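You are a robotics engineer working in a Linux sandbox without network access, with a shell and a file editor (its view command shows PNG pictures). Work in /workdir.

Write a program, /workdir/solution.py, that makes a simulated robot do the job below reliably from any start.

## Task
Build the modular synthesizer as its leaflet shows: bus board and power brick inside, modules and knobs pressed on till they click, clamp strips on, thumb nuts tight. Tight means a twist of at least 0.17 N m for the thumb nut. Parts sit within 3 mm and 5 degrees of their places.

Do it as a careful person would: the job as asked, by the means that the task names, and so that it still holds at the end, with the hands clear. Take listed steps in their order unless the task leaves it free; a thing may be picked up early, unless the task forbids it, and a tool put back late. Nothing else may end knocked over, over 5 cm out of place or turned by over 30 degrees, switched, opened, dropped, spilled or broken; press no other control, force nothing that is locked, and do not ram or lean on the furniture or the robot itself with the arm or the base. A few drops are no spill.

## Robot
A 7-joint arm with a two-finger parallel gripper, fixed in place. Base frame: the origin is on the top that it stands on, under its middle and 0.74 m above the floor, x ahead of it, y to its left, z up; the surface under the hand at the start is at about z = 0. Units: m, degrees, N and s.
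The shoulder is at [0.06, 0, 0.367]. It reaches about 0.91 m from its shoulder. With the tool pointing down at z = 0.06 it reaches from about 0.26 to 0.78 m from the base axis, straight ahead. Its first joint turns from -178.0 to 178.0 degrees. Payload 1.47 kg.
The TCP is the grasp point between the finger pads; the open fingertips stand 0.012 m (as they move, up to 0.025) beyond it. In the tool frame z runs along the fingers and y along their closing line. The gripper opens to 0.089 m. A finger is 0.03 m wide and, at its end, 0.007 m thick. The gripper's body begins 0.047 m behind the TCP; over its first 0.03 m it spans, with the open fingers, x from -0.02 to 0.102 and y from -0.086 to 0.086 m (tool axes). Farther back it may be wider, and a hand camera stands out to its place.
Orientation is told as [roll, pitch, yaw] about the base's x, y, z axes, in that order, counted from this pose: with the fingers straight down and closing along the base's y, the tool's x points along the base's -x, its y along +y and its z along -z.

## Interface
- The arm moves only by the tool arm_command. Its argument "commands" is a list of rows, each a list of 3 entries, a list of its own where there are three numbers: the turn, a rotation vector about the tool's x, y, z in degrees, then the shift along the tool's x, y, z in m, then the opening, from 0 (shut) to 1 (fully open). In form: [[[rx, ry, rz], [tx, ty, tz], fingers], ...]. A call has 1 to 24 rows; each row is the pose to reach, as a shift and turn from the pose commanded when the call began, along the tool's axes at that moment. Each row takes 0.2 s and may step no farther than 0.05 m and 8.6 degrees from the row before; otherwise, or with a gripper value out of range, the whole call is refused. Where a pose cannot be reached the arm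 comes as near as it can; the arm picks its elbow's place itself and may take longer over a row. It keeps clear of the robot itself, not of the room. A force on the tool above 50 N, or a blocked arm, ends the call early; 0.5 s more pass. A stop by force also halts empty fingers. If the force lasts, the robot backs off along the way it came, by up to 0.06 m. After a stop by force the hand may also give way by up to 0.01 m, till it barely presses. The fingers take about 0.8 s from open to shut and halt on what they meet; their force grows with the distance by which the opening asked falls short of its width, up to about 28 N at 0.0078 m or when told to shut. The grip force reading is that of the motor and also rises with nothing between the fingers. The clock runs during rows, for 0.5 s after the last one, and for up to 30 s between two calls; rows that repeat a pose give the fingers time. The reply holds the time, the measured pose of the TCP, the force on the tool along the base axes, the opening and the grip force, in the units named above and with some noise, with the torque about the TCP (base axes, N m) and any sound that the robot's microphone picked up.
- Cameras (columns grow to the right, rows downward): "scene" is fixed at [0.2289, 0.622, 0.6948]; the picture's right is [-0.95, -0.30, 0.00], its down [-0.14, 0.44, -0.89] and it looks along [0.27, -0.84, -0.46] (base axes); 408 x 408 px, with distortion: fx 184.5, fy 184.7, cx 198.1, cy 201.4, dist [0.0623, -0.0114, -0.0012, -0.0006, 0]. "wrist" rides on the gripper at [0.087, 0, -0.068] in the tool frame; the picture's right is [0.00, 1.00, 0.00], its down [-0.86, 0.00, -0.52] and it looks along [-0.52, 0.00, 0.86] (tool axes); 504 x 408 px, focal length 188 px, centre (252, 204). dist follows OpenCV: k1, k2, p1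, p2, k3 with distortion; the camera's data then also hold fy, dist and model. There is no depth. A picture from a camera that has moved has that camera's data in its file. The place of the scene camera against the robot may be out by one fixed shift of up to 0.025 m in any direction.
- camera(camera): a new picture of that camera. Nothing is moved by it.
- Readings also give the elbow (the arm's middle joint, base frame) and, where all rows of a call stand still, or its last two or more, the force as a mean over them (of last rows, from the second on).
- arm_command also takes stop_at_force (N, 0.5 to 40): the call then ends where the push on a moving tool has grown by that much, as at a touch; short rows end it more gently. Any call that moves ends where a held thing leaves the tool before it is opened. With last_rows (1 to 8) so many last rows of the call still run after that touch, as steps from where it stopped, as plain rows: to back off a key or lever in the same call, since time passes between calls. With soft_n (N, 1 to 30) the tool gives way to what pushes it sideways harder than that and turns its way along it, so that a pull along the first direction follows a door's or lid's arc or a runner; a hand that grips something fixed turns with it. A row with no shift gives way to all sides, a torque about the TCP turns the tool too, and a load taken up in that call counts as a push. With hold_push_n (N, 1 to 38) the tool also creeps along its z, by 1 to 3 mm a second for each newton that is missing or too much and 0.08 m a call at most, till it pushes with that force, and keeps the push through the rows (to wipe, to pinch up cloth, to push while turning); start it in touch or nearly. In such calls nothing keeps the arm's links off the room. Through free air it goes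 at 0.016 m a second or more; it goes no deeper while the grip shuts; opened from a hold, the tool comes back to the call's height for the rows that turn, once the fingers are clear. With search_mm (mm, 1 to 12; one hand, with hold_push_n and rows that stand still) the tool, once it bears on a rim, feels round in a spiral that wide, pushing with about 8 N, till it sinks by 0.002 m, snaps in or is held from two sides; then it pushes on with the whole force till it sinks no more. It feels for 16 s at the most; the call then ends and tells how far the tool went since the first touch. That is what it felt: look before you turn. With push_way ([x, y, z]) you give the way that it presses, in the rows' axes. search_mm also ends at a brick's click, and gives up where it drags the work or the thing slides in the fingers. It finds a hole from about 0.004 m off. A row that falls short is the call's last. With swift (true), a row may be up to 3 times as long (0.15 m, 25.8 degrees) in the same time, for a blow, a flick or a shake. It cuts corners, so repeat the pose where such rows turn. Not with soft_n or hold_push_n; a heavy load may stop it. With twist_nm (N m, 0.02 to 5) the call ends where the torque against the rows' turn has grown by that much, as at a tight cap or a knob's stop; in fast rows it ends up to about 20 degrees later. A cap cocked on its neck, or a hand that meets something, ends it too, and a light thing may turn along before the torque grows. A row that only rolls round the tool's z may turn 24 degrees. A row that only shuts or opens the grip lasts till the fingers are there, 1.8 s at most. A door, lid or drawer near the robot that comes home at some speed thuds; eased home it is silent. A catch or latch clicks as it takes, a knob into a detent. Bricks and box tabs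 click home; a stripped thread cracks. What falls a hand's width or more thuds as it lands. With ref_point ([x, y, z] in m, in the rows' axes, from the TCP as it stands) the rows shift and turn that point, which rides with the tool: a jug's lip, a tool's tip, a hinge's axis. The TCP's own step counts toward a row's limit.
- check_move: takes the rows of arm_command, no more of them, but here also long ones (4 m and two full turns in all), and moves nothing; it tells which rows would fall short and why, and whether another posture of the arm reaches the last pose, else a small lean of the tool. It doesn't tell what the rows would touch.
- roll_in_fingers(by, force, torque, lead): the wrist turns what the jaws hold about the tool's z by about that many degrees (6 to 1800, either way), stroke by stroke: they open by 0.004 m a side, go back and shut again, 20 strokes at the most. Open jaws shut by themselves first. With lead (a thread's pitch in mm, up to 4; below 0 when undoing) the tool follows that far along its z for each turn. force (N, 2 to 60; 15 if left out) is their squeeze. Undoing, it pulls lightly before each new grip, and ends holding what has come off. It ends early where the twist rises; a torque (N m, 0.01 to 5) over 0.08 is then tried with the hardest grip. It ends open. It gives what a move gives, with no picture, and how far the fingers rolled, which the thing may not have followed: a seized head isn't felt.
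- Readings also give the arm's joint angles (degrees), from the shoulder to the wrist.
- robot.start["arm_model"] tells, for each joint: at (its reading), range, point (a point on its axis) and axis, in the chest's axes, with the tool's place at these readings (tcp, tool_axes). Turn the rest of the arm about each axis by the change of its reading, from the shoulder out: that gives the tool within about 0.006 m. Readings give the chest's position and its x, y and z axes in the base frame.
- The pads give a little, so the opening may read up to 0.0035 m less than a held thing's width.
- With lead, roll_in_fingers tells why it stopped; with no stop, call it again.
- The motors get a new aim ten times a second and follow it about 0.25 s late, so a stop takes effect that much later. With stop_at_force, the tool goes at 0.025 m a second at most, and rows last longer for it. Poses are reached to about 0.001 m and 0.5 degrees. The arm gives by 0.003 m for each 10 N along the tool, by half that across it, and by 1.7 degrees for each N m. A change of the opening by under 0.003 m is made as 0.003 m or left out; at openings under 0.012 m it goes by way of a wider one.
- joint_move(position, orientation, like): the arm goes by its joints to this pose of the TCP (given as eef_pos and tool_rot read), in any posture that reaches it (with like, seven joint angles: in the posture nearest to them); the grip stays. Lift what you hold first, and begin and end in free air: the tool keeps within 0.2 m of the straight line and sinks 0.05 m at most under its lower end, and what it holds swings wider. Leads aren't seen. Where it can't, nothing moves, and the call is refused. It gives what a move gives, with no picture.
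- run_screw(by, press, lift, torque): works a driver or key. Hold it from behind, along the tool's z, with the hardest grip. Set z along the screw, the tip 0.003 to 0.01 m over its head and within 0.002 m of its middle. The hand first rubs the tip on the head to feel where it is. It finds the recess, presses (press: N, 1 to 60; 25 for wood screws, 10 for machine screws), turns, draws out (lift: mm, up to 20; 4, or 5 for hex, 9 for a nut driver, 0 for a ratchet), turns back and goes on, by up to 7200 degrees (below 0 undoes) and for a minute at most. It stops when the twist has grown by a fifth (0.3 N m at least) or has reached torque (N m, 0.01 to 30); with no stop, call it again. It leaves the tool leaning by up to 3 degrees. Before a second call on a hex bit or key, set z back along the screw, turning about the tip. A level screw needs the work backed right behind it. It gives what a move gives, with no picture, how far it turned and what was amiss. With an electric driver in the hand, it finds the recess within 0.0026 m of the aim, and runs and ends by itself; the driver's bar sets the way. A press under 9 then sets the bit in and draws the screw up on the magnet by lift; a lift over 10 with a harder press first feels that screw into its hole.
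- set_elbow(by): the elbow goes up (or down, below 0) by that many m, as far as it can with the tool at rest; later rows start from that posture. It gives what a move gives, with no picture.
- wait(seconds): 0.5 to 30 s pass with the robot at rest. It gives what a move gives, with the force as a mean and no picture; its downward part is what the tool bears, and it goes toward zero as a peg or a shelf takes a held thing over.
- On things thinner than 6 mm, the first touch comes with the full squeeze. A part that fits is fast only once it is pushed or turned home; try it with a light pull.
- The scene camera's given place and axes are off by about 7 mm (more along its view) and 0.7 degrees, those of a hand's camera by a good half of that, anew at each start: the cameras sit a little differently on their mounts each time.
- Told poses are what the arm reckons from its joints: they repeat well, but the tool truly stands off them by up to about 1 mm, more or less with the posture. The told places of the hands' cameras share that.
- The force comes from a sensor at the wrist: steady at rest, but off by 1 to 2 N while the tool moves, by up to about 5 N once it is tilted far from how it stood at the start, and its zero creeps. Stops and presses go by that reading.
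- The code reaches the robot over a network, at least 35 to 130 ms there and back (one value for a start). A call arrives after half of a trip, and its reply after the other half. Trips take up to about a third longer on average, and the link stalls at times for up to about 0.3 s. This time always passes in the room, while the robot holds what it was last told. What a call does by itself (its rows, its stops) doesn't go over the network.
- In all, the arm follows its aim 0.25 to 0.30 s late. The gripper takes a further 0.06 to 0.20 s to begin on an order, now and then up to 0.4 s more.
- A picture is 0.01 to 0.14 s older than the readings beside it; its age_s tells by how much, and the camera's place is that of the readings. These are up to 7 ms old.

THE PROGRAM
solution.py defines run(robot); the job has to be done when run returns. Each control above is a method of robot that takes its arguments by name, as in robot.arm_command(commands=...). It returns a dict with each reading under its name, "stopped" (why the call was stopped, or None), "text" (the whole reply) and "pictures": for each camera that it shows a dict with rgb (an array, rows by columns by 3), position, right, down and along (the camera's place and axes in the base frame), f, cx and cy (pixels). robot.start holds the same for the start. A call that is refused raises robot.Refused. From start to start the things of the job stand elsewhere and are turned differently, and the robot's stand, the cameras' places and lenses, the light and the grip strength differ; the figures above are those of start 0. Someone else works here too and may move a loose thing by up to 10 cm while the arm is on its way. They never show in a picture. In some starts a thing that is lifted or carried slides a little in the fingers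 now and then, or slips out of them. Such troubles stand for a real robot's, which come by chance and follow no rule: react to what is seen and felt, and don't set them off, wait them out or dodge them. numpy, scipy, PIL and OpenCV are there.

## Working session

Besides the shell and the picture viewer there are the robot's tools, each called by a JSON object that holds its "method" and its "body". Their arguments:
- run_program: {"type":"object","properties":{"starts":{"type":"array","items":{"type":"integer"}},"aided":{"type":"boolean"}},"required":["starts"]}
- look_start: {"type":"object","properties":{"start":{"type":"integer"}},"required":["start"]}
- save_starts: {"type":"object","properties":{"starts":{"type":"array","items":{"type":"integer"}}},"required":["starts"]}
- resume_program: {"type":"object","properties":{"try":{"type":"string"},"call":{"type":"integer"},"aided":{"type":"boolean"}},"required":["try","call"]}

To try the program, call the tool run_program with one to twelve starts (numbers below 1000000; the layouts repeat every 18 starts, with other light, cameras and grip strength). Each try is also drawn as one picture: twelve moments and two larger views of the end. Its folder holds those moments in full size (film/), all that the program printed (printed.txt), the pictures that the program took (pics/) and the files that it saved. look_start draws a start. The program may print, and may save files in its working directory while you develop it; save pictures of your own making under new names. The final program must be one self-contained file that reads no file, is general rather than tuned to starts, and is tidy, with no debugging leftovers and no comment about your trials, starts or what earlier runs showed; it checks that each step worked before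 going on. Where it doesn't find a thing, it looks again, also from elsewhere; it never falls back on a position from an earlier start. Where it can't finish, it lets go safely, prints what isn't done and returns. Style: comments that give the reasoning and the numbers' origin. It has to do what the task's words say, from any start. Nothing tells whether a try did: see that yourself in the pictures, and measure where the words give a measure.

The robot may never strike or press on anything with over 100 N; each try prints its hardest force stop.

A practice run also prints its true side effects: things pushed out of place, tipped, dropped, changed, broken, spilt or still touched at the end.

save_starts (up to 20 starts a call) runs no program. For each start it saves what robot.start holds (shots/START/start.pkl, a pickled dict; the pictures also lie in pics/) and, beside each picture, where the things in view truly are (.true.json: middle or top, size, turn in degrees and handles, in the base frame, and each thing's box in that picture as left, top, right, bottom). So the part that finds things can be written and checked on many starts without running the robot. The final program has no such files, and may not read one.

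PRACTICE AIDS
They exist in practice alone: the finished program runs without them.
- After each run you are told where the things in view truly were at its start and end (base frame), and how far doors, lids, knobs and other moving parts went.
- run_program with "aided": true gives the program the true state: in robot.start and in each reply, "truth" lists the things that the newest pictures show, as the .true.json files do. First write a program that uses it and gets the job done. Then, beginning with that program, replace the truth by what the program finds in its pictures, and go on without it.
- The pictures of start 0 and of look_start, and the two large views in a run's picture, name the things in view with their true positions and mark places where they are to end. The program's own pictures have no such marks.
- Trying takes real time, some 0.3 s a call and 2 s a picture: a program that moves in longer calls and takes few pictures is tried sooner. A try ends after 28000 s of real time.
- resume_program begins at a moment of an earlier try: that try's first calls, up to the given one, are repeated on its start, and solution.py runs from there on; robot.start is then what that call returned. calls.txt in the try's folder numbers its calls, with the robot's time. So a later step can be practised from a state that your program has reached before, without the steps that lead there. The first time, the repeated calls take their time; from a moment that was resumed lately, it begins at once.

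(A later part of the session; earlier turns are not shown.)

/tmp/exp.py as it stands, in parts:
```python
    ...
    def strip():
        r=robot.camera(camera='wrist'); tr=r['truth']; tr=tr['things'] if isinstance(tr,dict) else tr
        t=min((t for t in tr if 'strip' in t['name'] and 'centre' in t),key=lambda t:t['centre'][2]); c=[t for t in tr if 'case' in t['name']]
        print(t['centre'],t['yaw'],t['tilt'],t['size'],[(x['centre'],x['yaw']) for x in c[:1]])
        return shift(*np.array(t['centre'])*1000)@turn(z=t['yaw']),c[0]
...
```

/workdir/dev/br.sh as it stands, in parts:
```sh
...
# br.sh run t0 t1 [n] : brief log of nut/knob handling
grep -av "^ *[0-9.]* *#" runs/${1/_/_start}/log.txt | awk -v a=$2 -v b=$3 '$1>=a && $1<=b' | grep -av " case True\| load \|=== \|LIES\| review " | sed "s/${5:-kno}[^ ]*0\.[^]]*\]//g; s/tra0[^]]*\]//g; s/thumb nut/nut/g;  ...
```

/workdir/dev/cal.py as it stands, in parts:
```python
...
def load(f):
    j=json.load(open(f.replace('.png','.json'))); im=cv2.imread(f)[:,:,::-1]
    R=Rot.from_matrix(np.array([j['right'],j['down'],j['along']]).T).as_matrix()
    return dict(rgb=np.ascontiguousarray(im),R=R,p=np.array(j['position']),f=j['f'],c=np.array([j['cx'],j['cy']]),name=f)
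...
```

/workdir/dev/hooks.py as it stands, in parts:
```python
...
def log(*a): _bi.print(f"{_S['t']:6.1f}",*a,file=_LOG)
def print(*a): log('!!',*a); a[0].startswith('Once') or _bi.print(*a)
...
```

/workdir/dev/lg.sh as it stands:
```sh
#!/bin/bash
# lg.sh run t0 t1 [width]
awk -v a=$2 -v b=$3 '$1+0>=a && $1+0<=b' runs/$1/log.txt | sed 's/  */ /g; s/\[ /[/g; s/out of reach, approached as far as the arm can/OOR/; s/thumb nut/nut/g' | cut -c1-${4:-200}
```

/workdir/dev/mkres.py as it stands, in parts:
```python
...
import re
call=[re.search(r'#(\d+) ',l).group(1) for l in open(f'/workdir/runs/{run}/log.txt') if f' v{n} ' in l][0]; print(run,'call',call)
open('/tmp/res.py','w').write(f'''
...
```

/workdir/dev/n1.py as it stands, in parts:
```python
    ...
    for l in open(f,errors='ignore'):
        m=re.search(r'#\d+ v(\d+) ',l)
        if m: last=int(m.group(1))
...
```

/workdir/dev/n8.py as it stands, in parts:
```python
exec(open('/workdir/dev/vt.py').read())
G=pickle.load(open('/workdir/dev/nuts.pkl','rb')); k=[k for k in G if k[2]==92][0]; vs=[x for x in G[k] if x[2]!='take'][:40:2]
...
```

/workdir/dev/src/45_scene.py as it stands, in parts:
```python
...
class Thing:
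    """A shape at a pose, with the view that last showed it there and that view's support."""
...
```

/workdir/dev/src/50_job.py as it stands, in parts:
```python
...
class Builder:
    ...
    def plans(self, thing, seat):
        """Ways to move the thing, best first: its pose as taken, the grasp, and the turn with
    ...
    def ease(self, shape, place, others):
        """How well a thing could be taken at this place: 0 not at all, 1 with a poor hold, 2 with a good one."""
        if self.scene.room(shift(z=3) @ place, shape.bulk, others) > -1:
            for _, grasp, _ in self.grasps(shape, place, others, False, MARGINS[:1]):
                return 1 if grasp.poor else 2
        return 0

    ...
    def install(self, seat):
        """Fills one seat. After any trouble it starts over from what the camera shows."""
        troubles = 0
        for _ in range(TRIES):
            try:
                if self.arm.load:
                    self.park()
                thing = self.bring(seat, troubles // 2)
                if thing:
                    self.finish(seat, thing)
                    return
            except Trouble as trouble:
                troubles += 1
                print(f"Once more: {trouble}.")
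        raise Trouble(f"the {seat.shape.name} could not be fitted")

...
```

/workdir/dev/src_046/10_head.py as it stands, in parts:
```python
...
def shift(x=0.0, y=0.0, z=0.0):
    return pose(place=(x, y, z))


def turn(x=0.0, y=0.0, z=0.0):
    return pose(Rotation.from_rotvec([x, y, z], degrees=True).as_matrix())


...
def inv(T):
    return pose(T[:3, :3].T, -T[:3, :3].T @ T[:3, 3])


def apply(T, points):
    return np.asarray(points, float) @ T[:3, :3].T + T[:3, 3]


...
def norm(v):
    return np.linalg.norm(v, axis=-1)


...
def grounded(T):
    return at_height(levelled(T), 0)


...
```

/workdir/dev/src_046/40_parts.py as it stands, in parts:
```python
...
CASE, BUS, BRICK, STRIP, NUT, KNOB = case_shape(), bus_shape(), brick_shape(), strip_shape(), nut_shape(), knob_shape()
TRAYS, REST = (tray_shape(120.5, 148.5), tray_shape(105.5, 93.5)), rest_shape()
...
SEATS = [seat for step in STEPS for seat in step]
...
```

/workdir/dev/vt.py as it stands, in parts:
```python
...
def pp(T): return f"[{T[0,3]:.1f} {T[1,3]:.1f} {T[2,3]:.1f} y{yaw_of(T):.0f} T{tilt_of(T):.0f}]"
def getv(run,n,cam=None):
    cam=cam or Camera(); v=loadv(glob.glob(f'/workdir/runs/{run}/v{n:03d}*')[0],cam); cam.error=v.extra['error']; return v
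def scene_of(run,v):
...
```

{"method": "run_program", "body": {"starts": [146,154,157,147,151,150], "aided": true}}

```text
start 146: the program ran to its end; ended at 2031 s after 780 calls; force stops 0; side effects: none; picture: runs/046_start146/film.png
truly, at the start (base frame, m): synthesizer case middle [0.44, -0.121, 0.034], turned 134.0 degrees; bus board middle [0.642, 0.032, 0.022], turned 117.0 degrees; power brick middle [0.701, -0.207, 0.013], turned 128.0 degrees; clamp strip middle [0.572, -0.017, 0.022], turned 131.0 degrees; clamp strip middle [0.537, -0.048, 0.022], turned 131.0 degrees; red oscillator module middle [0.749, -0.266, 0.026], turned 128.0 degrees; blue filter module middle [0.636, -0.353, 0.026], turned 128.0 degrees; yellow envelope module middle [0.59, -0.293, 0.026], turned 128.0 degrees; white mixer module middle [0.795, -0.327, 0.026], turned 128.0 degrees; green delay module middle [0.683, -0.413, 0.026], turned 128.0 degrees; thumb nut middle [0.274, 0.002, 0.011], turned 135.0 degrees; thumb nut middle [0.238, 0.038, 0.011], turned 135.0 degrees; thumb nut middle [0.203, 0.073, 0.011], turned 135.0 degrees; thumb nut middle [0.168, 0.108, 0.011], turned 135.0 degrees; encoder knob middle [0.351, 0.08, 0.013], turned 135.0 degrees; encoder knob middle [0.316, 0.115, 0.013], turned 135.0 degrees
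truly, at the end (base frame, m): 
FAILED thumb nut
FAILED knob
ended

start 154: the program ran to its end; ended at 2099 s after 747 calls; force stops 0; side effects: none; picture: runs/046_start154/film.png
truly, at the start (base frame, m): synthesizer case middle [0.226, -0.339, 0.034], turned 92.0 degrees; bus board middle [0.476, -0.331, 0.025], turned 85.0 degrees; power brick middle [0.356, -0.587, 0.013], turned 98.0 degrees; clamp strip middle [0.405, -0.339, 0.022], turned 90.0 degrees; clamp strip middle [0.358, -0.339, 0.022], turned 90.0 degrees; red oscillator module middle [0.351, -0.647, 0.026], turned 90.0 degrees; blue filter module middle [0.209, -0.647, 0.026], turned 90.0 degrees; yellow envelope module middle [0.209, -0.571, 0.026], turned 90.0 degrees; white mixer module middle [0.351, -0.723, 0.026], turned 90.0 degrees; green delay module middle [0.209, -0.723, 0.026], turned 90.0 degrees; thumb nut middle [0.195, -0.142, 0.011], turned 90.0 degrees; thumb nut middle [0.195, -0.092, 0.011], turned 90.0 degrees; thumb nut middle [0.195, -0.042, 0.011], turned 90.0 degrees; thumb nut middle [0.195, 0.008, 0.011], turned 90.0 degrees; encoder knob middle [0.305, -0.142, 0.013], turned 90.0 degrees; encoder knob middle [0.305, -0.092, 0.013], turned 90.0 degrees
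truly, at the end (base frame, m): synthesizer case middle [0.225, -0.338, 0.034], turned 92.0 degrees; bus board middle [0.198, -0.339, 0.019], turned 92.0 degrees; power brick middle [0.251, -0.338, 0.017], turned -88.0 degrees; clamp strip middle [0.166, -0.341, 0.054], turned 92.0 degrees; clamp strip middle [0.283, -0.337, 0.054], turned 92.0 degrees; red oscillator module middle [0.228, -0.42, 0.05], turned 92.0 degrees; blue filter module middle [0.226, -0.379, 0.05], turned 92.0 degrees; yellow envelope module middle [0.225, -0.338, 0.05], turned 92.0 degrees; white mixer module middle [0.222, -0.257, 0.05], turned 92.0 degrees; green delay module middle [0.223, -0.298, 0.05], turned 92.0 degrees; thumb nut middle [0.287, -0.458, 0.07], turned -44.0 degrees; thumb nut middle [0.163, -0.219, 0.07], turned 28.0 degrees; thumb nut middle [0.171, -0.462, 0.071], turned 17.0 degrees; thumb nut middle [0.278, -0.214, 0.07], turned 56.0 degrees; encoder knob middle [0.258, -0.337, 0.06], turned 179.0 degrees; encoder knob middle [0.195, -0.421, 0.06], turned 102.0 degrees
FAILED knob
The synthesizer is built.

start 157: the program ran to its end; ended at 2754 s after 956 calls; force stops 1, the hardest at 50 N; side effects: none; picture: runs/046_start157/film.png
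truly, at the start (base frame, m): synthesizer case middle [0.474, -0.163, 0.034], turned 135.0 degrees; bus board middle [0.678, 0.009, 0.015], turned -47.0 degrees; power brick middle [0.737, -0.225, 0.013], turned 62.0 degrees; clamp strip middle [0.6, -0.049, 0.022], turned 133.0 degrees; clamp strip middle [0.566, -0.081, 0.022], turned 133.0 degrees; red oscillator module middle [0.776, -0.28, 0.026], turned 135.0 degrees; blue filter module middle [0.676, -0.38, 0.026], turned 135.0 degrees; yellow envelope module middle [0.622, -0.327, 0.026], turned 135.0 degrees; white mixer module middle [0.83, -0.334, 0.026], turned 135.0 degrees; green delay module middle [0.73, -0.434, 0.026], turned 135.0 degrees; thumb nut middle [0.296, -0.039, 0.011], turned 128.0 degrees; thumb nut middle [0.265, 0.0, 0.011], turned 128.0 degrees; thumb nut middle [0.235, 0.04, 0.011], turned 128.0 degrees; thumb nut middle [0.204, 0.079, 0.011], turned 128.0 degrees; encoder knob middle [0.383, 0.028, 0.013], turned 128.0 degrees; encoder knob middle [0.352, 0.068, 0.013], turned 128.0 degrees
truly, at the end (base frame, m): synthesizer case middle [0.47, -0.165, 0.034], turned 136.0 degrees; clamp strip middle [0.43, -0.207, 0.054], turned 136.0 degrees; clamp strip middle [0.512, -0.124, 0.054], turned 135.0 degrees; red oscillator module middle [0.528, -0.222, 0.05], turned 136.0 degrees; blue filter module middle [0.499, -0.193, 0.05], turned 135.0 degrees; yellow envelope module middle [0.47, -0.165, 0.05], turned 135.0 degrees; white mixer module middle [0.412, -0.108, 0.05], turned 135.0 degrees; green delay module middle [0.441, -0.136, 0.05], turned 135.0 degrees; thumb nut middle [0.424, -0.038, 0.071], turned 86.0 degrees; thumb nut middle [0.517, -0.292, 0.071], turned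 57.0 degrees; thumb nut middle [0.343, -0.121, 0.071], turned 116.0 degrees; encoder knob middle [0.439, -0.109, 0.059], turned -121.0 degrees; encoder knob middle [0.552, -0.198, 0.06], turned 70.0 degrees; encoder knob middle [0.476, -0.217, 0.06], turned 164.0 degrees; encoder knob middle [0.505, -0.246, 0.06], turned -31.0 degrees; encoder knob middle [0.493, -0.141, 0.06], turned 134.0 degrees
FAILED thumb nut
FAILED knob
ended

start 147: the program ran to its end; ended at 2548 s after 898 calls; force stops 0; side effects: synth nut0 on the floor; picture: runs/046_start147/film.png
truly, at the start (base frame, m): synthesizer case middle [0.474, -0.163, 0.034], turned 135.0 degrees; bus board middle [0.64, -0.013, 0.025], turned 132.0 degrees; power brick middle [0.747, -0.216, 0.013], turned 120.0 degrees; clamp strip middle [0.599, -0.05, 0.022], turned 132.0 degrees; clamp strip middle [0.564, -0.082, 0.022], turned 132.0 degrees; red oscillator module middle [0.776, -0.28, 0.026], turned 135.0 degrees; blue filter module middle [0.676, -0.38, 0.026], turned 135.0 degrees; yellow envelope module middle [0.622, -0.327, 0.026], turned 135.0 degrees; white mixer module middle [0.83, -0.334, 0.026], turned 135.0 degrees; green delay module middle [0.73, -0.434, 0.026], turned 135.0 degrees; thumb nut middle [0.308, -0.035, 0.011], turned 136.0 degrees; thumb nut middle [0.272, -0.001, 0.011], turned 136.0 degrees; thumb nut middle [0.236, 0.034, 0.011], turned 136.0 degrees; thumb nut middle [0.2, 0.068, 0.011], turned 136.0 degrees; encoder knob middle [0.384, 0.044, 0.013], turned 136.0 degrees; encoder knob middle [0.348, 0.079, 0.013], turned 136.0 degrees
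truly, at the end (base frame, m): synthesizer case middle [0.47, -0.163, 0.034], turned 134.0 degrees; clamp strip middle [0.512, -0.123, 0.054], turned 134.0 degrees; clamp strip middle [0.429, -0.205, 0.054], turned 135.0 degrees; red oscillator module middle [0.527, -0.221, 0.05], turned 134.0 degrees; blue filter module middle [0.499, -0.192, 0.05], turned 134.0 degrees; yellow envelope module middle [0.47, -0.163, 0.05], turned 134.0 degrees; white mixer module middle [0.413, -0.105, 0.05], turned 134.0 degrees; green delay module middle [0.442, -0.134, 0.05], turned 134.0 degrees; thumb nut middle [0.427, -0.035, 0.07], turned 73.0 degrees; encoder knob middle [0.296, 0.237, 0.01], turned -97.0 degrees; encoder knob middle [0.447, -0.186, 0.06], turned 63.0 degrees; encoder knob middle [0.494, -0.14, 0.06], turned 31.0 degrees; encoder knob middle [0.379, 0.165, 0.01], turned 58.0 degrees; knob tray middle [0.292, 0.056, 0.006], turned 136.0 degrees; strip rest middle [0.606, -0.044, 0.009], turned 132.0 degrees
FAILED thumb nut
FAILED knob
ended

start 151: the program ran to its end; ended at 2472 s after 873 calls; force stops 0; side effects: none; picture: runs/046_start151/film.png
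truly, at the start (base frame, m): synthesizer case middle [0.22, -0.35, 0.034], turned 90.0 degrees; bus board middle [0.464, -0.37, 0.025], turned 87.0 degrees; power brick middle [0.35, -0.571, 0.013], turned 90.0 degrees; clamp strip middle [0.409, -0.368, 0.022], turned 87.0 degrees; clamp strip middle [0.362, -0.366, 0.022], turned 87.0 degrees; red oscillator module middle [0.351, -0.647, 0.026], turned 90.0 degrees; blue filter module middle [0.209, -0.647, 0.026], turned 90.0 degrees; yellow envelope module middle [0.209, -0.571, 0.026], turned 90.0 degrees; white mixer module middle [0.351, -0.723, 0.026], turned 90.0 degrees; green delay module middle [0.209, -0.723, 0.026], turned 90.0 degrees; thumb nut middle [0.195, -0.142, 0.011], turned 90.0 degrees; thumb nut middle [0.195, -0.092, 0.011], turned 90.0 degrees; thumb nut middle [0.195, -0.042, 0.011], turned 90.0 degrees; thumb nut middle [0.195, 0.008, 0.011], turned 90.0 degrees; encoder knob middle [0.305, -0.142, 0.013], turned 90.0 degrees; encoder knob middle [0.305, -0.092, 0.013], turned 90.0 degrees
truly, at the end (base frame, m): synthesizer case middle [0.22, -0.35, 0.034], turned 90.0 degrees; bus board middle [0.194, -0.35, 0.019], turned 90.0 degrees; power brick middle [0.245, -0.351, 0.017], turned 90.0 degrees; clamp strip middle [0.162, -0.35, 0.054], turned 89.0 degrees; clamp strip middle [0.278, -0.352, 0.054], turned 89.0 degrees; red oscillator module middle [0.219, -0.432, 0.05], turned 89.0 degrees; blue filter module middle [0.22, -0.391, 0.05], turned 90.0 degrees; yellow envelope module middle [0.22, -0.35, 0.05], turned 89.0 degrees; white mixer module middle [0.22, -0.269, 0.05], turned 89.0 degrees; green delay module middle [0.22, -0.31, 0.05], turned 89.0 degrees; thumb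 nut middle [0.162, -0.228, 0.071], turned -45.0 degrees; thumb nut middle [0.279, -0.229, 0.071], turned 30.0 degrees; thumb nut middle [0.161, -0.472, 0.071], turned 14.0 degrees; thumb nut middle [0.277, -0.473, 0.07], turned -134.0 degrees; encoder knob middle [0.253, -0.351, 0.06], turned 179.0 degrees; encoder knob middle [0.186, -0.432, 0.06], turned 151.0 degrees
FAILED knob
The synthesizer is built.

start 150: the program ran to its end; ended at 1778 s after 688 calls; force stops 0; side effects: none; picture: runs/046_start150/film.png
truly, at the start (base frame, m): synthesizer case middle [0.47, -0.155, 0.034], turned 136.0 degrees; bus board middle [0.655, 0.01, 0.025], turned 143.0 degrees; power brick middle [0.74, -0.219, 0.013], turned -159.0 degrees; clamp strip middle [0.621, -0.034, 0.022], turned 143.0 degrees; clamp strip middle [0.593, -0.071, 0.022], turned 143.0 degrees; red oscillator module middle [0.776, -0.28, 0.026], turned 135.0 degrees; blue filter module middle [0.676, -0.38, 0.026], turned 135.0 degrees; yellow envelope module middle [0.622, -0.327, 0.026], turned 135.0 degrees; white mixer module middle [0.83, -0.334, 0.026], turned 135.0 degrees; green delay module middle [0.73, -0.434, 0.026], turned 135.0 degrees; thumb nut middle [0.309, -0.033, 0.011], turned 135.0 degrees; thumb nut middle [0.274, 0.002, 0.011], turned 135.0 degrees; thumb nut middle [0.238, 0.038, 0.011], turned 135.0 degrees; thumb nut middle [0.203, 0.073, 0.011], turned 135.0 degrees; encoder knob middle [0.387, 0.045, 0.013], turned 135.0 degrees; encoder knob middle [0.351, 0.08, 0.013], turned 135.0 degrees
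truly, at the end (base frame, m): synthesizer case middle [0.469, -0.155, 0.034], turned 136.0 degrees; clamp strip middle [0.51, -0.114, 0.054], turned 136.0 degrees; clamp strip middle [0.429, -0.198, 0.054], turned 136.0 degrees; red oscillator module middle [0.527, -0.213, 0.05], turned 135.0 degrees; blue filter module middle [0.498, -0.184, 0.05], turned 136.0 degrees; yellow envelope module middle [0.469, -0.155, 0.05], turned 136.0 degrees; white mixer module middle [0.411, -0.098, 0.05], turned 135.0 degrees; green delay module middle [0.44, -0.127, 0.05], turned 135.0 degrees; thumb nut middle [0.597, -0.199, 0.071], turned -66.0 degrees; thumb nut middle [0.341, -0.112, 0.07], turned 75.0 degrees; thumb nut middle [0.422, -0.029, 0.071], turned 90.0 degrees; thumb nut middle [0.515, -0.282, 0.071], turned 91.0 degrees; encoder knob middle [0.446, -0.179, 0.06], turned -77.0 degrees; encoder knob middle [0.417, -0.15, 0.06], turned 167.0 degrees; encoder knob middle [0.492, -0.132, 0.06], turned 165.0 degrees; encoder knob middle [0.192, 0.069, 0.013], turned -158.0 degrees
FAILED knob
The synthesizer is built.
```

```bash
cd /workdir; for d in runs/046*; do echo "## $d $(grep -a ' rest ' $d/log.txt | head -1)"; grep -a 'DROP\|RECOVERED\|FAILED' $d/log.txt | grep -a '!!' | sed 's/  */ /g; s/ y-\?[0-9.]*//; s/thumb nut/nut/; s/ [0-9]* of [0-9]*//; s/ T[0-9.]*//; s/RECOVERED \(nut\|knob\)/ok/' | cut -c1-90 | paste -sd' ' | sed 's/!! //g; s/\.[0-9]//g; s/  */ /g'; done
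cat > dev/fl.py <<'E'
# fl.py run t0 t1: where unbuilt nuts/knobs truly lay in that time (from aided pictures), and the troubles
exec(open('/workdir/dev/vt.py').read())
import re,collections
run=sys.argv[1].replace('_','_start'); t0,t1=map(float,sys.argv[2:4]); L=[l for l in open(f'/workdir/runs/{run}/log.txt',errors='ignore') if re.match(r' *\d+\.\d ',l) and t0<=float(l.split()[0])<=t1]
ns=[int(m.group(1)) for l in L if (m:=re.search(r'#\d+ v(\d+) ',l))]; seen=collections.OrderedDict()
for n in ns:
    d=pickle.load(open(glob.glob(f'/workdir/runs/{run}/v{n:03d}*')[0],'rb')); t=d['truth'] or []; t=t['things'] if isinstance(t,dict) else t
    for x in t:
        if x['name'].split()[-1]==sys.argv[4] and 'centre' in x:
            p=apply(inv(d['case']),np.array(x['centre'])*1000)
            if min(norm(p[:2]-s.place[:2]) for s in SEATS[9:])>3 or x.get('tilt',0)>5:
                k=next((k for k in seen if norm(np.array(k[:3])-p)<4),(*p.round().astype(int).tolist(),x.get('tilt'))); seen.setdefault(k,[]).append(n)
print(run,'views',ns[0],ns[-1],[(k,v[0],v[-1]) for k,v in seen.items()])
print('   ',collections.Counter(l.split('!!')[1].strip().replace('Once more: ','')[:40] for l in L if 'Once' in l).most_common(), 'slides',sum(' slid ' in l for l in L))
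E
```

```text
## runs/046_start146  405.0 rest 0.89[-18.6 -175.5 -0.1 y-3.6]
 516 DROP thu [290 -2 120] 562 ok 71 1167 FAILED nut time 1201 DROP kno [115 -97 119] 1255 ok 88 1276 DROP kno [81 -69 119] 1328 ok 74 1344 DROP kno [154 -48 119] 1396 ok 68 1555 DROP kno [0 31 124] 2030 FAILED knob time
## runs/046_start147  494.0 rest 0.89[-7.6 -177.0 0.4 y-2.7 T0.5]
 569 DROP thu [121 -58 116] 628 ok 82 694 DROP thu/side/ [180 -164 128] 1268 FAILED nut time 1303 DROP kno [26 -80 120] 1360 ok 92 1376 DROP kno [124 -88 119] 1430 ok 69 1444 DROP kno [262 -40 118] 1554 ok 124 1579 DROP kno [-0 -33 117] 1685 ok 131 1712 DROP kno/side/ [101 -175 114] 1996 ok 311 2018 DROP kno [82 -30 117] 2547 FAILED knob the knob could not be fitted
## runs/046_start150  481.3 rest 0.89[-23.6 -200.3 0.1 y6.9 T0.3]
 571 DROP thu [173 32 116] 622 ok 67 713 DROP thu/side/ [180 -76 126] 860 ok 238 925 DROP kno [187 -121 118] 983 ok 77 1003 DROP kno [7 -17 118] 1186 ok 203 1355 DROP kno [221 -76 117] 1463 ok 144 1625 DROP kno/side/ [198 -37 116] 1744 FAILED knob the knob could not be fitted
## runs/046_start151  530.6 rest 0.78[-16.8 -198.1 -0.1 y-2.6]
 733 DROP thu [-123 -60 120] 871 ok 185 897 DROP kno [98 -102 120] 972 ok 100 992 DROP kno [95 -53 119] 1063 ok 91 1094 DROP kno [128 -39 118] 1162 ok 99 1886 FAILED knob time
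## runs/046_start154  488.3 rest 0.84[-5.8 -187.2 0.2 y-2.1]
 688 DROP kno [147 -57 123] 751 ok 90 767 DROP kno [-45 2 120] 825 ok 74 856 DROP kno [-40 34 116] 910 ok 85 1028 DROP kno [112 -68 116] 1130 ok 120 1164 DROP kno [213 -80 117] 1732 FAILED knob time
## runs/046_start157  546.4 rest 0.85[-9.1 -178.0 0.7 y-2.2 T0.4]
 623 DROP thu [122 -58 115] 732 ok 137 1378 FAILED nut time 1405 DROP kno [-51 -54 119] 1455 ok 77 1482 DROP kno [30 -60 119] 1536 ok 80 1557 DROP kno [60 -44 117] 1603 ok 68 1674 DROP kno [60 -11 117] 1758 ok 106 2104 DROP kno [41 32 117] 2152 ok 394 2220 DROP kno [72 -2 119] 2753 FAILED knob time
```

```bash
cd /workdir; for a in "146 567 1167 nut" "146 1430 2030 knob" "147 668 1268 nut" "147 1996 2547 knob" "150 1463 1744 knob" "151 1286 1886 knob" "154 1132 1732 knob" "157 778 1378 nut" "157 2153 2753 knob"; do python3 dev/fl.py 046_$a; done 2>&1 | cut -c1-600; dev/lg.sh 046_start147 640 760 230 | grep -av ' load \|LIES\|case True' | sed 's/ F \[[^]]*\]//; s/ \[ *-\?[0-9]* -\?[0-9]* -\?[0-9]* [0-9]* -\?[0-9]* -\?[0-9]* -\?[0-9]*\]//; s/encoder //g' | cut -c1-150 | grep -a 'confirm\|take\|!!\|heard\|lowered\|slid' | head -30
```

```text
046_start146 views 67 141 [((349, -110, 12, 15), 67, 76), ((349, -97, 11, 0), 77, 141)]
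    [('the fingers did not get hold of the thum', 7), ('the thumb nut is not where it was.', 2)] slides 3
046_start146 views 167 209 [((100, -103, 9, 180), 167, 189), ((150, -43, 10, 86), 167, 207), ((323, -101, 13, 0), 168, 180), ((-142, 156, 8, 180), 190, 193), ((12, -18, 59, 86), 191, 191), ((-153, 157, 8, 180), 194, 203), ((149, -33, 10, 90), 209, 209)]
    [('the fingers did not get hold of the knob', 5), ('the knob slipped out of the fingers.', 1)] slides 5
046_start147 views 72 155 [((246, -2, 16, 90), 72, 73), ((370, -1709, -727, 90), 74, 155)]
    [('the thumb nut slipped out of the fingers', 1), ('the thumb nut is not where it was.', 1), ('the fingers did not get hold of the thum', 1)] slides 0
046_start147 views 210 240 [((153, -243, 11, 86), 210, 215), ((376, -133, 10, 90), 216, 217), ((380, -137, 10, 86), 218, 219), ((386, -142, 10, 86), 220, 226), ((395, -146, 10, 86), 227, 236), ((402, -150, 10, 86), 237, 240)]
    [('the knob slipped out of the fingers.', 2)] slides 10
046_start150 views 143 168 []
    [('the knob is not where it was.', 3), ('the knob slipped out of the fingers.', 1)] slides 0
046_start151 views 133 178 [((308, -81, 13, 180), 133, 178), ((101, -83, 10, 86), 133, 178), ((155, -53, 9, 180), 134, 147), ((155, -84, 9, 180), 150, 152), ((156, -73, 9, 180), 154, 170), ((132, -93, 9, 180), 175, 176), ((143, -92, 9, 180), 177, 177)]
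    [('the knob is not where it was.', 2)] slides 7
046_start154 views 112 150 []
    [('the knob is not where it was.', 2), ('the knob slipped out of the fingers.', 1)] slides 2
046_start157 views 79 156 [((155, 2, 12, 90), 79, 156), ((156, -4, 12, 90), 80, 81), ((156, -9, 12, 90), 82, 111)]
    [('no thumb nut is to be found.', 1)] slides 3
046_start157 views 236 297 [((49, -61, 66, 0), 236, 241), ((62, -17, 59, 86), 242, 297), ((57, 0, 59, 86), 257, 267)]
    [('the knob slipped out of the fingers.', 1), ('the knob is not where it was.', 1)] slides 4
 646.5 #273 v69 take nut tilt 90 [244.8 -0.8 16.1 y-118.7 T0.3]
 646.5 confirm thu True 68 [0.74, 0.64] [353.8 34.3 4.1 y-150.0 T0.3] moved [0.5 0. ]
 657.8 lowered True off [-0.11 -0.05 1.24]
 670.5 confirm thu/side/ True 63 [0.55, 0.74] [245.6 -1.3 4.2 y-34.1] moved [8.4 99.9]
 670.5 take thu/side/ tool on part [-0.4 -1.3 40.7 y-105.0 T10.0] open 24.2 tool [300.8 13.4 44.7 y-5.1 T10.0]
 683.9 #287 v73 take nut tilt 90 [245.5 -2.0 16.2 y-119.0]
 683.9 confirm thu/side/ True 72 [0.49, 0.79] [246.7 -0.9 4.2 y-29.8] moved [1.2 4.3]
 694.3 !! DROP thu/side/ 5 of 9 [180.3 -164.6 128.5 y-104.4 T10.4]
 695.7 #291 arm_2 [180.3 -164.6 128.7 y-104.5 T10.2] w 0.0 heard: thud, thud, thud
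 697.1 !! Once more: the nut slipped out of the fingers.
 698.9 confirm thu False [0.0] [199.5 -116.3 4.3 y0.5] moved [0. 0.]
 753.7 confirm thu False 78 [0.58, 0.21] [-7.1 36.2 52.9 y-136.3 T35.5] moved [0. 0.]
```

```bash
cd /workdir; cat > dev/f.sh <<'E'
#!/bin/bash
# f.sh run t0 t1 [regex] [n]
dev/lg.sh ${1/_/_start} $2 $3 260 | grep -av ' load \|LIES\|case True' | sed 's/ \[ *-\?[0-9]* -\?[0-9]* -\?[0-9]* [0-9]* -\?[0-9]* -\?[0-9]* -\?[0-9]*\]//; s/encoder //g; s/Once more: //; s/tool on part //; s/ tool \[.*//; s/ moved.*//; s/\(knob\|nut\) tilt.*//; s/\([0-9]\)\.[0-9]\([] ,]\)/\1\2/g; s/ T0\]/]/g' | grep -a "${4:-.}" | cut -c1-130 | head -${5:-50}
E
chmod +x dev/f.sh; R='confirm.*True\|take \|!!\|slid\|lowered'; dev/f.sh 046_147 2040 2300 "$R" 40; dev/f.sh 046_147 2130 2165
```

```text
2045 confirm kno/side/ True 205 [0.93, 0.96] [153 -241 0 y-129]
2045 take kno/side/ [10 -0 31 y-0 T30] open 30
2066 #762 v215 take 
2066 confirm kno/side/ True 214 [0.65, 0.97] [153 -241 0 y-129]
2078 !! the knob slipped out of the fingers.
2090 confirm kno/side/ True 216 [0.49, 0.78] [376 -131 0 y-146]
2109 lowered True off [0.28 0.04 -0.96]
2115 slid kno/side/ [376 -131 44 y-0] [421 -131 -0 y-146]
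2124 confirm kno/side/ True 218 [0.98, 0.84] [381 -137 0 y-145]
2146 lowered True off [1.02 -0.35 -0.66]
2150 slid kno/side/ [381 -136 44 y-0] [401 -137 -0 y-145]
2160 confirm kno/head/ True 212 [0.83, 0.96] [87 -98 0 y-133]
2160 take kno/head/ [11 -0 29 y180 T55] open 30
2179 #796 v222 take 
2179 confirm kno/head/ True 221 [0.57, 0.95] [87 -99 0 y-75]
2202 lowered True off [-0.39 -0.14 -0.76]
2214 confirm kno/side/ True 223 [0.77, 0.87] [386 -142 0 y-143]
2239 lowered True off [1.18 0.36 -0.46]
2243 slid kno/side/ [386 -142 44 y-0] [398 -142 0 y-143]
2253 confirm kno/side/ True 225 [0.78, 0.95] [387 -143 0 y-142]
2278 lowered True off [0.12 0.91 -1.16]
2281 slid kno/side/ [387 -143 44 y-0] [399 -143 0 y-142]
2292 confirm kno/side/ True 227 [0.77, 0.89] [395 -144 0 y-143]
2140 #782 arm_15 [380 -135 112 y0] F [-0, -0, 1] w 0 
2142 #783 arm_7 [381 -136 76 y-0] F [-0, -0, 1] w 0 
2146 #784 arm_18 [380 -137 43 y-0] F [-0, -0, 2] w 0 stopped in row 13: TOUCH
2146 lowered True off [1.02 -0.35 -0.66]
2147 #785 arm_3 hold_p=4 [381 -138 43 y-0] F [0, -0, 4] w 0 
2149 #786 arm_7 hold_p=4 [401 -137 42 y0] F [0, -0, 1] w 0 
2150 #787 arm_1 [400 -136 74 y-0] F [-0, 0, 1] w 0 
2150 slid kno/side/ [381 -136 44 y-0] [401 -137 -0 y-145]
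2153 #788 arm_11 [367 -214 157 y-13 T29] F [-0, 0, 1] w 0 
2153 #789 v220 locate 
2153 confirm kno/side/ False [0.15] [401 -137 -0 y-145]
2153 note kno/side/0.66[389 -144 1 y124]
2159 #790 arm_10 [55 -72 118 y-89 T29] F [0, 0, 1] w 0 
2160 #791 arm_3 [55 -72 107 y-89 T29] F [-0, 0, 1] w 0 
2160 #792 v221 locate 
2160 confirm kno/head/ True 212 [0.83, 0.96] [87 -98 0 y-133]
2160 take kno/head/ [11 -0 29 y180 T55] open 30
```

```bash
cd /workdir; R='confirm.*True\|take \|!!\|slid\|lowered'; dev/f.sh 046_157 778 1000 "$R" 16; dev/f.sh 046_151 1286 1886 "$R" 70
```

```text
 779 confirm thu/side/ True 68 [0.66, 0.63] [155 1 -0 y10]
 808 lowered True off [0.25 -0.01 -0.56]
 815 slid thu/side/ [161 1 48 y0] [155 -58 -0 y10]
 844 confirm thu/side/ True 80 [0.55, 0.66] [156 -3 -0 y8]
 868 lowered True off [-0.62 0.36 -0.96]
 875 slid thu/side/ [156 -3 48 y0] [156 -63 -0 y8]
1297 confirm kno/side/ True 110 [0, 0.61] [101 -82 -0 y-167]
1297 take kno/side/ [2 7 38 y75] open 23.0
1308 #562 v134 take 
1308 !! the knob is not where it was.
1430 confirm kno/head/ True 142 [0.46, 0.72] [154 -52 -0 y-89]
1452 lowered True off [0.21 -0.19 0.04]
1457 slid kno/head/ [160 -52 41 y0] [154 -72 -0 y-89]
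1470 confirm kno/head/ True 148 [0.74, 0.71] [155 -72 -0 y-89]
1490 lowered True off [0.35 -0.47 0.14]
1494 slid kno/head/ [161 -72 41 y0] [155 -84 -0 y-89]
1520 confirm kno/head/ True 150 [0, 0.73] [155 -84 -0 y-89]
1542 lowered True off [-0.37 0.12 0.14]
1545 slid kno/head/ [161 -84 41 y0] [155 -72 -0 y-89]
1560 confirm kno/head/ True 153 [0.76, 0.66] [155 -72 -0 y-89]
1560 take kno/head/ [-0 0 27 y180] open 30
1575 #632 v155 take 
1575 !! the knob is not where it was.
1712 confirm kno/head/ True 168 [0.65, 0.68] [154 -72 -0 y34]
1730 lowered True off [-0.26 0.18 0.04]
1735 slid kno/head/ [160 -72 41 y0] [154 -92 -0 y34]
1749 confirm kno/head/ True 171 [0.74, 0.75] [155 -93 -0 y-89]
1764 lowered True off [-0.26 -0.23 0.04]
1768 slid kno/head/ [155 -92 41 y90] [143 -93 -0 y-89]
1782 confirm kno/head/ True 173 [0.81, 0.82] [143 -94 -0 y-89]
1800 lowered True off [0.66 -0.19 -0.16]
1803 slid kno/head/ [143 -94 41 y90] [131 -94 -0 y-89]
1817 confirm kno/head/ True 175 [0.81, 0] [131 -93 -0 y-89]
1834 lowered True off [0.44 -0.19 0.14]
1837 slid kno/head/ [131 -93 41 y90] [143 -93 -0 y-89]
1851 confirm kno/head/ True 177 [0, 0.84] [308 -81 4 y-71]
```

```bash
cd /workdir; R='confirm.*True\|take [tk]\|!!\|slid\|lowered\|TOUCH\|arm_2 .* w [0-9]* $'; dev/f.sh 046_146 567 760 "$R" 44; R='confirm.*True\|take [tk]\|!!\|slid\|lowered';  echo; dev/f.sh 046_150 1463 1744 "$R" 50
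```

```text
 587 confirm thu True 68 [0.87, 0.85] [350 -113 7 y-136 T19]
 587 take thu [5 -0 32 y-0 T32] open 34
 597 confirm thu True 69 [0.66, 0.64] [351 -106 4 y-136]
 597 !! the nut is not where it was.
 603 confirm thu True 70 [0.59, 0.62] [351 -106 4 y-136]
 603 take thu [3 -0 32 y-0 T25] open 30
 611 #274 arm_2 [351 -123 116 y-89 T25] F [-0, -0, 0] w 30 
 614 confirm thu True 71 [0.67, 0.61] [351 -108 4 y-90]
 620 #277 arm_10 [350 -116 43 y-90 T24] F [0, -0, 0] w 30 stopped in row 8: TOUCH
 621 #278 arm_2 [350 -116 43 y-90 T24] F [0, -0, 0] w 30 
 622 !! the fingers did not get hold of the nut.
 629 confirm thu True 73 [0.71, 0.76] [350 -108 4 y-135]
 645 #286 arm_2 [351 -109 163 y0] F [0, -0, 0] w 0 
 648 #288 arm_2 [350 -107 111 y0] F [0, -0, 0] w 0 
 654 #290 arm_18 [350 -108 44 y0] F [0, -0, 0] w 0 stopped in row 11: TOUCH
 654 lowered True off [0.04 -0.53 1.94]
 657 slid thu [350 -108 42 y-0] [350 -96 4 y-135]
 667 confirm thu True 75 [0.79, 0] [350 -108 4 y-135]
 687 #301 arm_18 [350 -108 41 y-0] F [0, -0, 0] w 0 stopped in row 12: TOUCH
 687 lowered True off [-0.16 0.52 -0.66]
 690 slid thu [350 -108 42 y-0] [350 -96 4 y-135]
 701 confirm thu True 77 [0.86, 0.88] [350 -98 4 y-135]
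 701 take thu [1 -0 30 y-0 T10] open 34
 709 confirm thu True 78 [0.69, 0.78] [350 -97 4 y-90]
 715 #313 arm_10 [349 -100 46 y-90 T10] F [-0, -0, 0] w 34 stopped in row 6: TOUCH
 716 #314 arm_2 [349 -100 46 y-90 T10] F [-0, -0, 0] w 34 
 717 !! the fingers did not get hold of the nut.
 724 confirm thu True 80 [0.77, 0.81] [350 -96 4 y-135]
 724 take thu [-1 0 30 y-0 T10] open 34
 733 confirm thu True 81 [0.64, 0.87] [349 -96 4 y-90]
 738 #324 arm_10 [350 -93 45 y-90 T10] F [0, -0, 0] w 34 stopped in row 7: TOUCH
 739 #325 arm_2 [350 -93 45 y-90 T10] F [-0, -0, 0] w 34 
 740 !! the fingers did not get hold of the nut.
 741 #327 arm_2 [349 -107 165 y-90 T10] F [-0, -0, 0] w 34 
 750 confirm thu True 83 [0.79, 0.82] [350 -97 4 y-135]
 750 take thu [1 -0 30 y-0 T10] open 34
 759 confirm thu True 84 [0.83, 0.79] [350 -97 4 y-90]

1463 !! RECOVERED knob 144
1567 confirm kno/side/ True 154 [0.92, 0.78] [244 -104 4 y167]
1567 take kno/side/ [0 -8 28 y-90] open 27.0
1586 confirm kno/side/ True 155 [0.29, 0.55] [244 -107 4 y-12]
1586 !! the knob is not where it was.
1595 confirm kno/side/ True 156 [0.36, 0.73] [245 -105 4 y-9]
1595 take kno/side/ [0 8 28 y90] open 27.0
1612 confirm kno/side/ True 157 [0.38, 0.56] [244 -106 4 y-11]
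1625 !! DROP kno/side/ 8 of 24 [198 -37 116 y123]
1628 !! the knob slipped out of the fingers.
1663 confirm kno/head/ True 162 [0.93, 0.92] [355 33 4 y-135]
1663 take kno/head/ [11 -0 32 y-0 T25] open 30
1686 !! the knob is not where it was.
1694 confirm kno/head/ True 163 [0.44, 0.82] [354 33 4 y-135]
1694 take kno/head/ [11 -0 32 y-0 T25] open 30
1711 !! the knob is not where it was.
1720 confirm kno/head/ True 165 [0.42, 0.91] [355 33 4 y-135]
1720 take kno/head/ [12 -0 32 y-0 T30] open 26
1736 confirm kno/head/ True 167 [0.14, 0.55] [353 28 4 y-120]
```

```bash
cd /workdir; R='confirm.*True\|take [tk]\|!!\|slid\|lowered'; dev/f.sh 046_154 1160 1732 "$R" 40; cat > /tmp/t3.py <<'E'
exec(open('/workdir/dev/vt.py').read())
for n in (148,149,150,151,152,153,154,172,174,176):
    v=getv('046_start151',n); x=v.extra; print(n,v.tag,[np.round((inv(x['case'])@T)[:3,3]).astype(int).tolist() for a,T in x['loose'] if norm((inv(x['case'])@T)[:2,3]-(150,-80))<90])
E
python3 /tmp/t3.py; dev/lg.sh 046_start151 1457 1562 400 | grep -a 'note' | sed 's/ y-\?[0-9.]*//g; s/\.[0-9]\([] ]\)/\1/g'
```

```text
1164 !! DROP kno 1 of 11 [213 -80 117 y-102]
1167 !! the knob slipped out of the fingers.
1252 confirm kno/side/ True 115 [0.76, 0.77] [302 -67 3 y13]
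1252 take kno/side/ [2 0 31 y180 T25] open 30
1277 confirm kno/side/ True 121 [0.47, 0] [302 -66 3 y-163]
1277 !! the knob is not where it was.
1362 confirm kno/side/ True 122 [0.86, 0.85] [302 -66 3 y-164]
1393 lowered True off [0.52 0.18 0.04]
1397 slid kno/side/ [302 -66 47 y-0] [314 -66 3 y-164]
1410 confirm kno/side/ True 128 [0.45, 0.69] [313 -65 3 y20]
1410 take kno/side/ [4 0 29 y180 T10] open 30
1434 confirm kno/side/ True 129 [0.49, 0.93] [313 -65 3 y-162]
1434 !! the knob is not where it was.
1453 confirm kno/side/ True 130 [0, 0.81] [313 -65 3 y16]
1453 take kno/side/ [4 0 29 y180 T10] open 30
1477 confirm kno/side/ True 132 [0.59, 0.76] [314 -65 3 y16]
1507 lowered True off [0 -0.12 -1 ]
1521 confirm kno/side/ True 134 [0.82, 0.75] [243 -85 3 y-19]
1551 lowered True off [0.72 -0.88 -0.46]
1555 slid kno/side/ [243 -85 47 y-0] [255 -85 3 y-19]
1569 confirm kno/side/ True 136 [0.64, 0.71] [254 -84 3 y160]
1569 take kno/side/ [6 -0 27 y-0] open 30
1591 confirm kno/side/ True 137 [0.41, 0.64] [255 -85 3 y163]
1624 lowered True off [0.03 -0.13 5 ]
148 locate [[100, -81, 6], [155, -73, 0]]
149 locate [[100, -84, 2], [154, -73, 1]]
150 locate [[100, -84, 2], [155, -84, 0]]
151 locate [[100, -84, 2], [155, -85, 1]]
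152 locate [[100, -84, 2], [155, -85, 1]]
153 locate [[100, -84, 2], [155, -72, 0]]
154 locate [[101, -84, 2], [155, -74, 1]]
172 locate [[101, -84, 2], [154, -94, 1]]
174 locate [[101, -83, 0], [143, -94, 1]]
176 locate [[101, -83, 0], [131, -94, 1]]
1460 note kno/side/0.77[100 -84 2] kno/side/0.61[184 51 0] kno/head/0.86[311 -81 1] kno/head/0.86[154 -73 0]
1497 note kno/side/0.60[123 58 52] kno/head/0.89[311 -80 1] kno/head/0.86[154 -84 0]
1507 note
1548 note kno0.56[127 23 54 T18] kno/side/0.75[100 -83 1] kno/head/0.90[311 -81 1] kno/head/0.86[154 -73 0] kno/head/0.63[119 77 54 T19]
```

```bash
cd /workdir; cat > /tmp/t8.py <<'E'
exec(open('/workdir/dev/vt.py').read())
run='046_start151'; v=getv(run,151); B,sc=scene_of(run,v); arm=B.arm; arm.tool=arm.aim=v.extra['tool']
sc.stores[REST]=Thing(REST,grounded(sc.bench@shift(-16.8,-198.1)@turn(z=-2.6))); print([pp(inv(sc.bench)@t.pose) for t in sc.stores.values()])
side,head=KNOB.lies[1:]
other=Thing(side,grounded(sc.bench@shift(101,-82)@turn(z=-167)))
seat=[s for s in SEATS if s not in sc.built][0]
for x,y in [(155,-72),(154,-72),(155,-84),(155,-92),(155,-102),(155,-117),(143,-94),(131,-94)]:
    t=Thing(head,grounded(sc.bench@shift(x,y))); sc.loose=[other,t]; t0=time.time()
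    print((x,y),'ease',B.ease(head,t.pose,[other]),[(pp(g.tool),g.poor,g.opening) for o,g,s in islice(B.plans(t,seat),2)],round(time.time()-t0,1),flush=True)
E
python3 /tmp/t8.py; dev/f.sh 046_151 1494 1525 | head -20
```

```text
['[-16.8 -198.1 -0.0 y-3 T0]']
(155, -72) ease 2 [('[12.7 -0.0 32.6 y-0 T150]', 30.5, 30), ('[11.8 -0.0 32.5 y-0 T155]', 30.5, 30)] 3.9
(154, -72) ease 2 [('[12.7 -0.0 32.6 y-0 T150]', 30.5, 30), ('[11.8 -0.0 32.5 y-0 T155]', 30.5, 30)] 3.5
(155, -84) ease 2 [('[12.7 -0.0 32.6 y-0 T150]', 30.5, 30), ('[11.8 -0.0 32.5 y-0 T155]', 30.5, 30)] 6.1
(155, -92) ease 2 [('[9.5 -0.0 30.1 y180 T130]', 0, 30), ('[11.0 -0.0 29.1 y180 T125]', 0, 30)] 8.0
(155, -102) ease 2 [('[9.5 -0.0 30.1 y180 T130]', 0, 30), ('[11.0 -0.0 29.1 y180 T125]', 0, 30)] 11.8
(155, -117) ease 2 [('[9.5 -0.0 30.1 y180 T130]', 0, 30), ('[11.0 -0.0 29.1 y180 T125]', 0, 30)] 15.1
(143, -94) ease 2 [('[9.5 -0.0 30.1 y180 T130]', 0, 30), ('[11.0 -0.0 29.1 y180 T125]', 0, 30)] 5.3
(131, -94) ease 1 [('[12.7 -0.0 32.6 y-0 T150]', 30.5, 26), ('[11.8 -0.0 32.5 y-0 T155]', 30.5, 26)] 2.9
1494 #610 arm_1 [161 -83 71 y0] F [0, 0, 0] w 0 
1494 slid kno/head/ [161 -72 41 y0] [155 -84 -0 y-89]
1497 #611 arm_11 [82 -121 164 y-50 T29] F [0, 0, 0] w 0 
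1497 #612 v150 locate 
1497 confirm kno/head/ False [0.84] [155 -84 -0 y-89]
1497 note kno/side/0.60[123 58 52 y-7] kno/head/0.89[311 -80 1 y-89] kno/head/0.86[154 -84 0 y-89]
1505 #613 arm_5 [254 -97 114 y-21 T29] F [-0, 1, 1] w 0 
1507 #614 arm_5 [254 -98 92 y-21 T30] F [-0, 1, 1] w 0 
1507 #615 v151 locate 
1507 confirm kno/head/ False 150 [0.89, 0.15] [311 -80 1 y-89]
1507 note
1519 #616 arm_24 [181 -101 117 y-155 T29] F [0, 0, 1] w 0 
1520 #617 arm_3 [178 -99 109 y-161 T30] F [0, 0, 0] w 0 
1520 #618 v152 locate 
1520 confirm kno/head/ True 150 [0, 0.73] [155 -84 -0 y-89]
```

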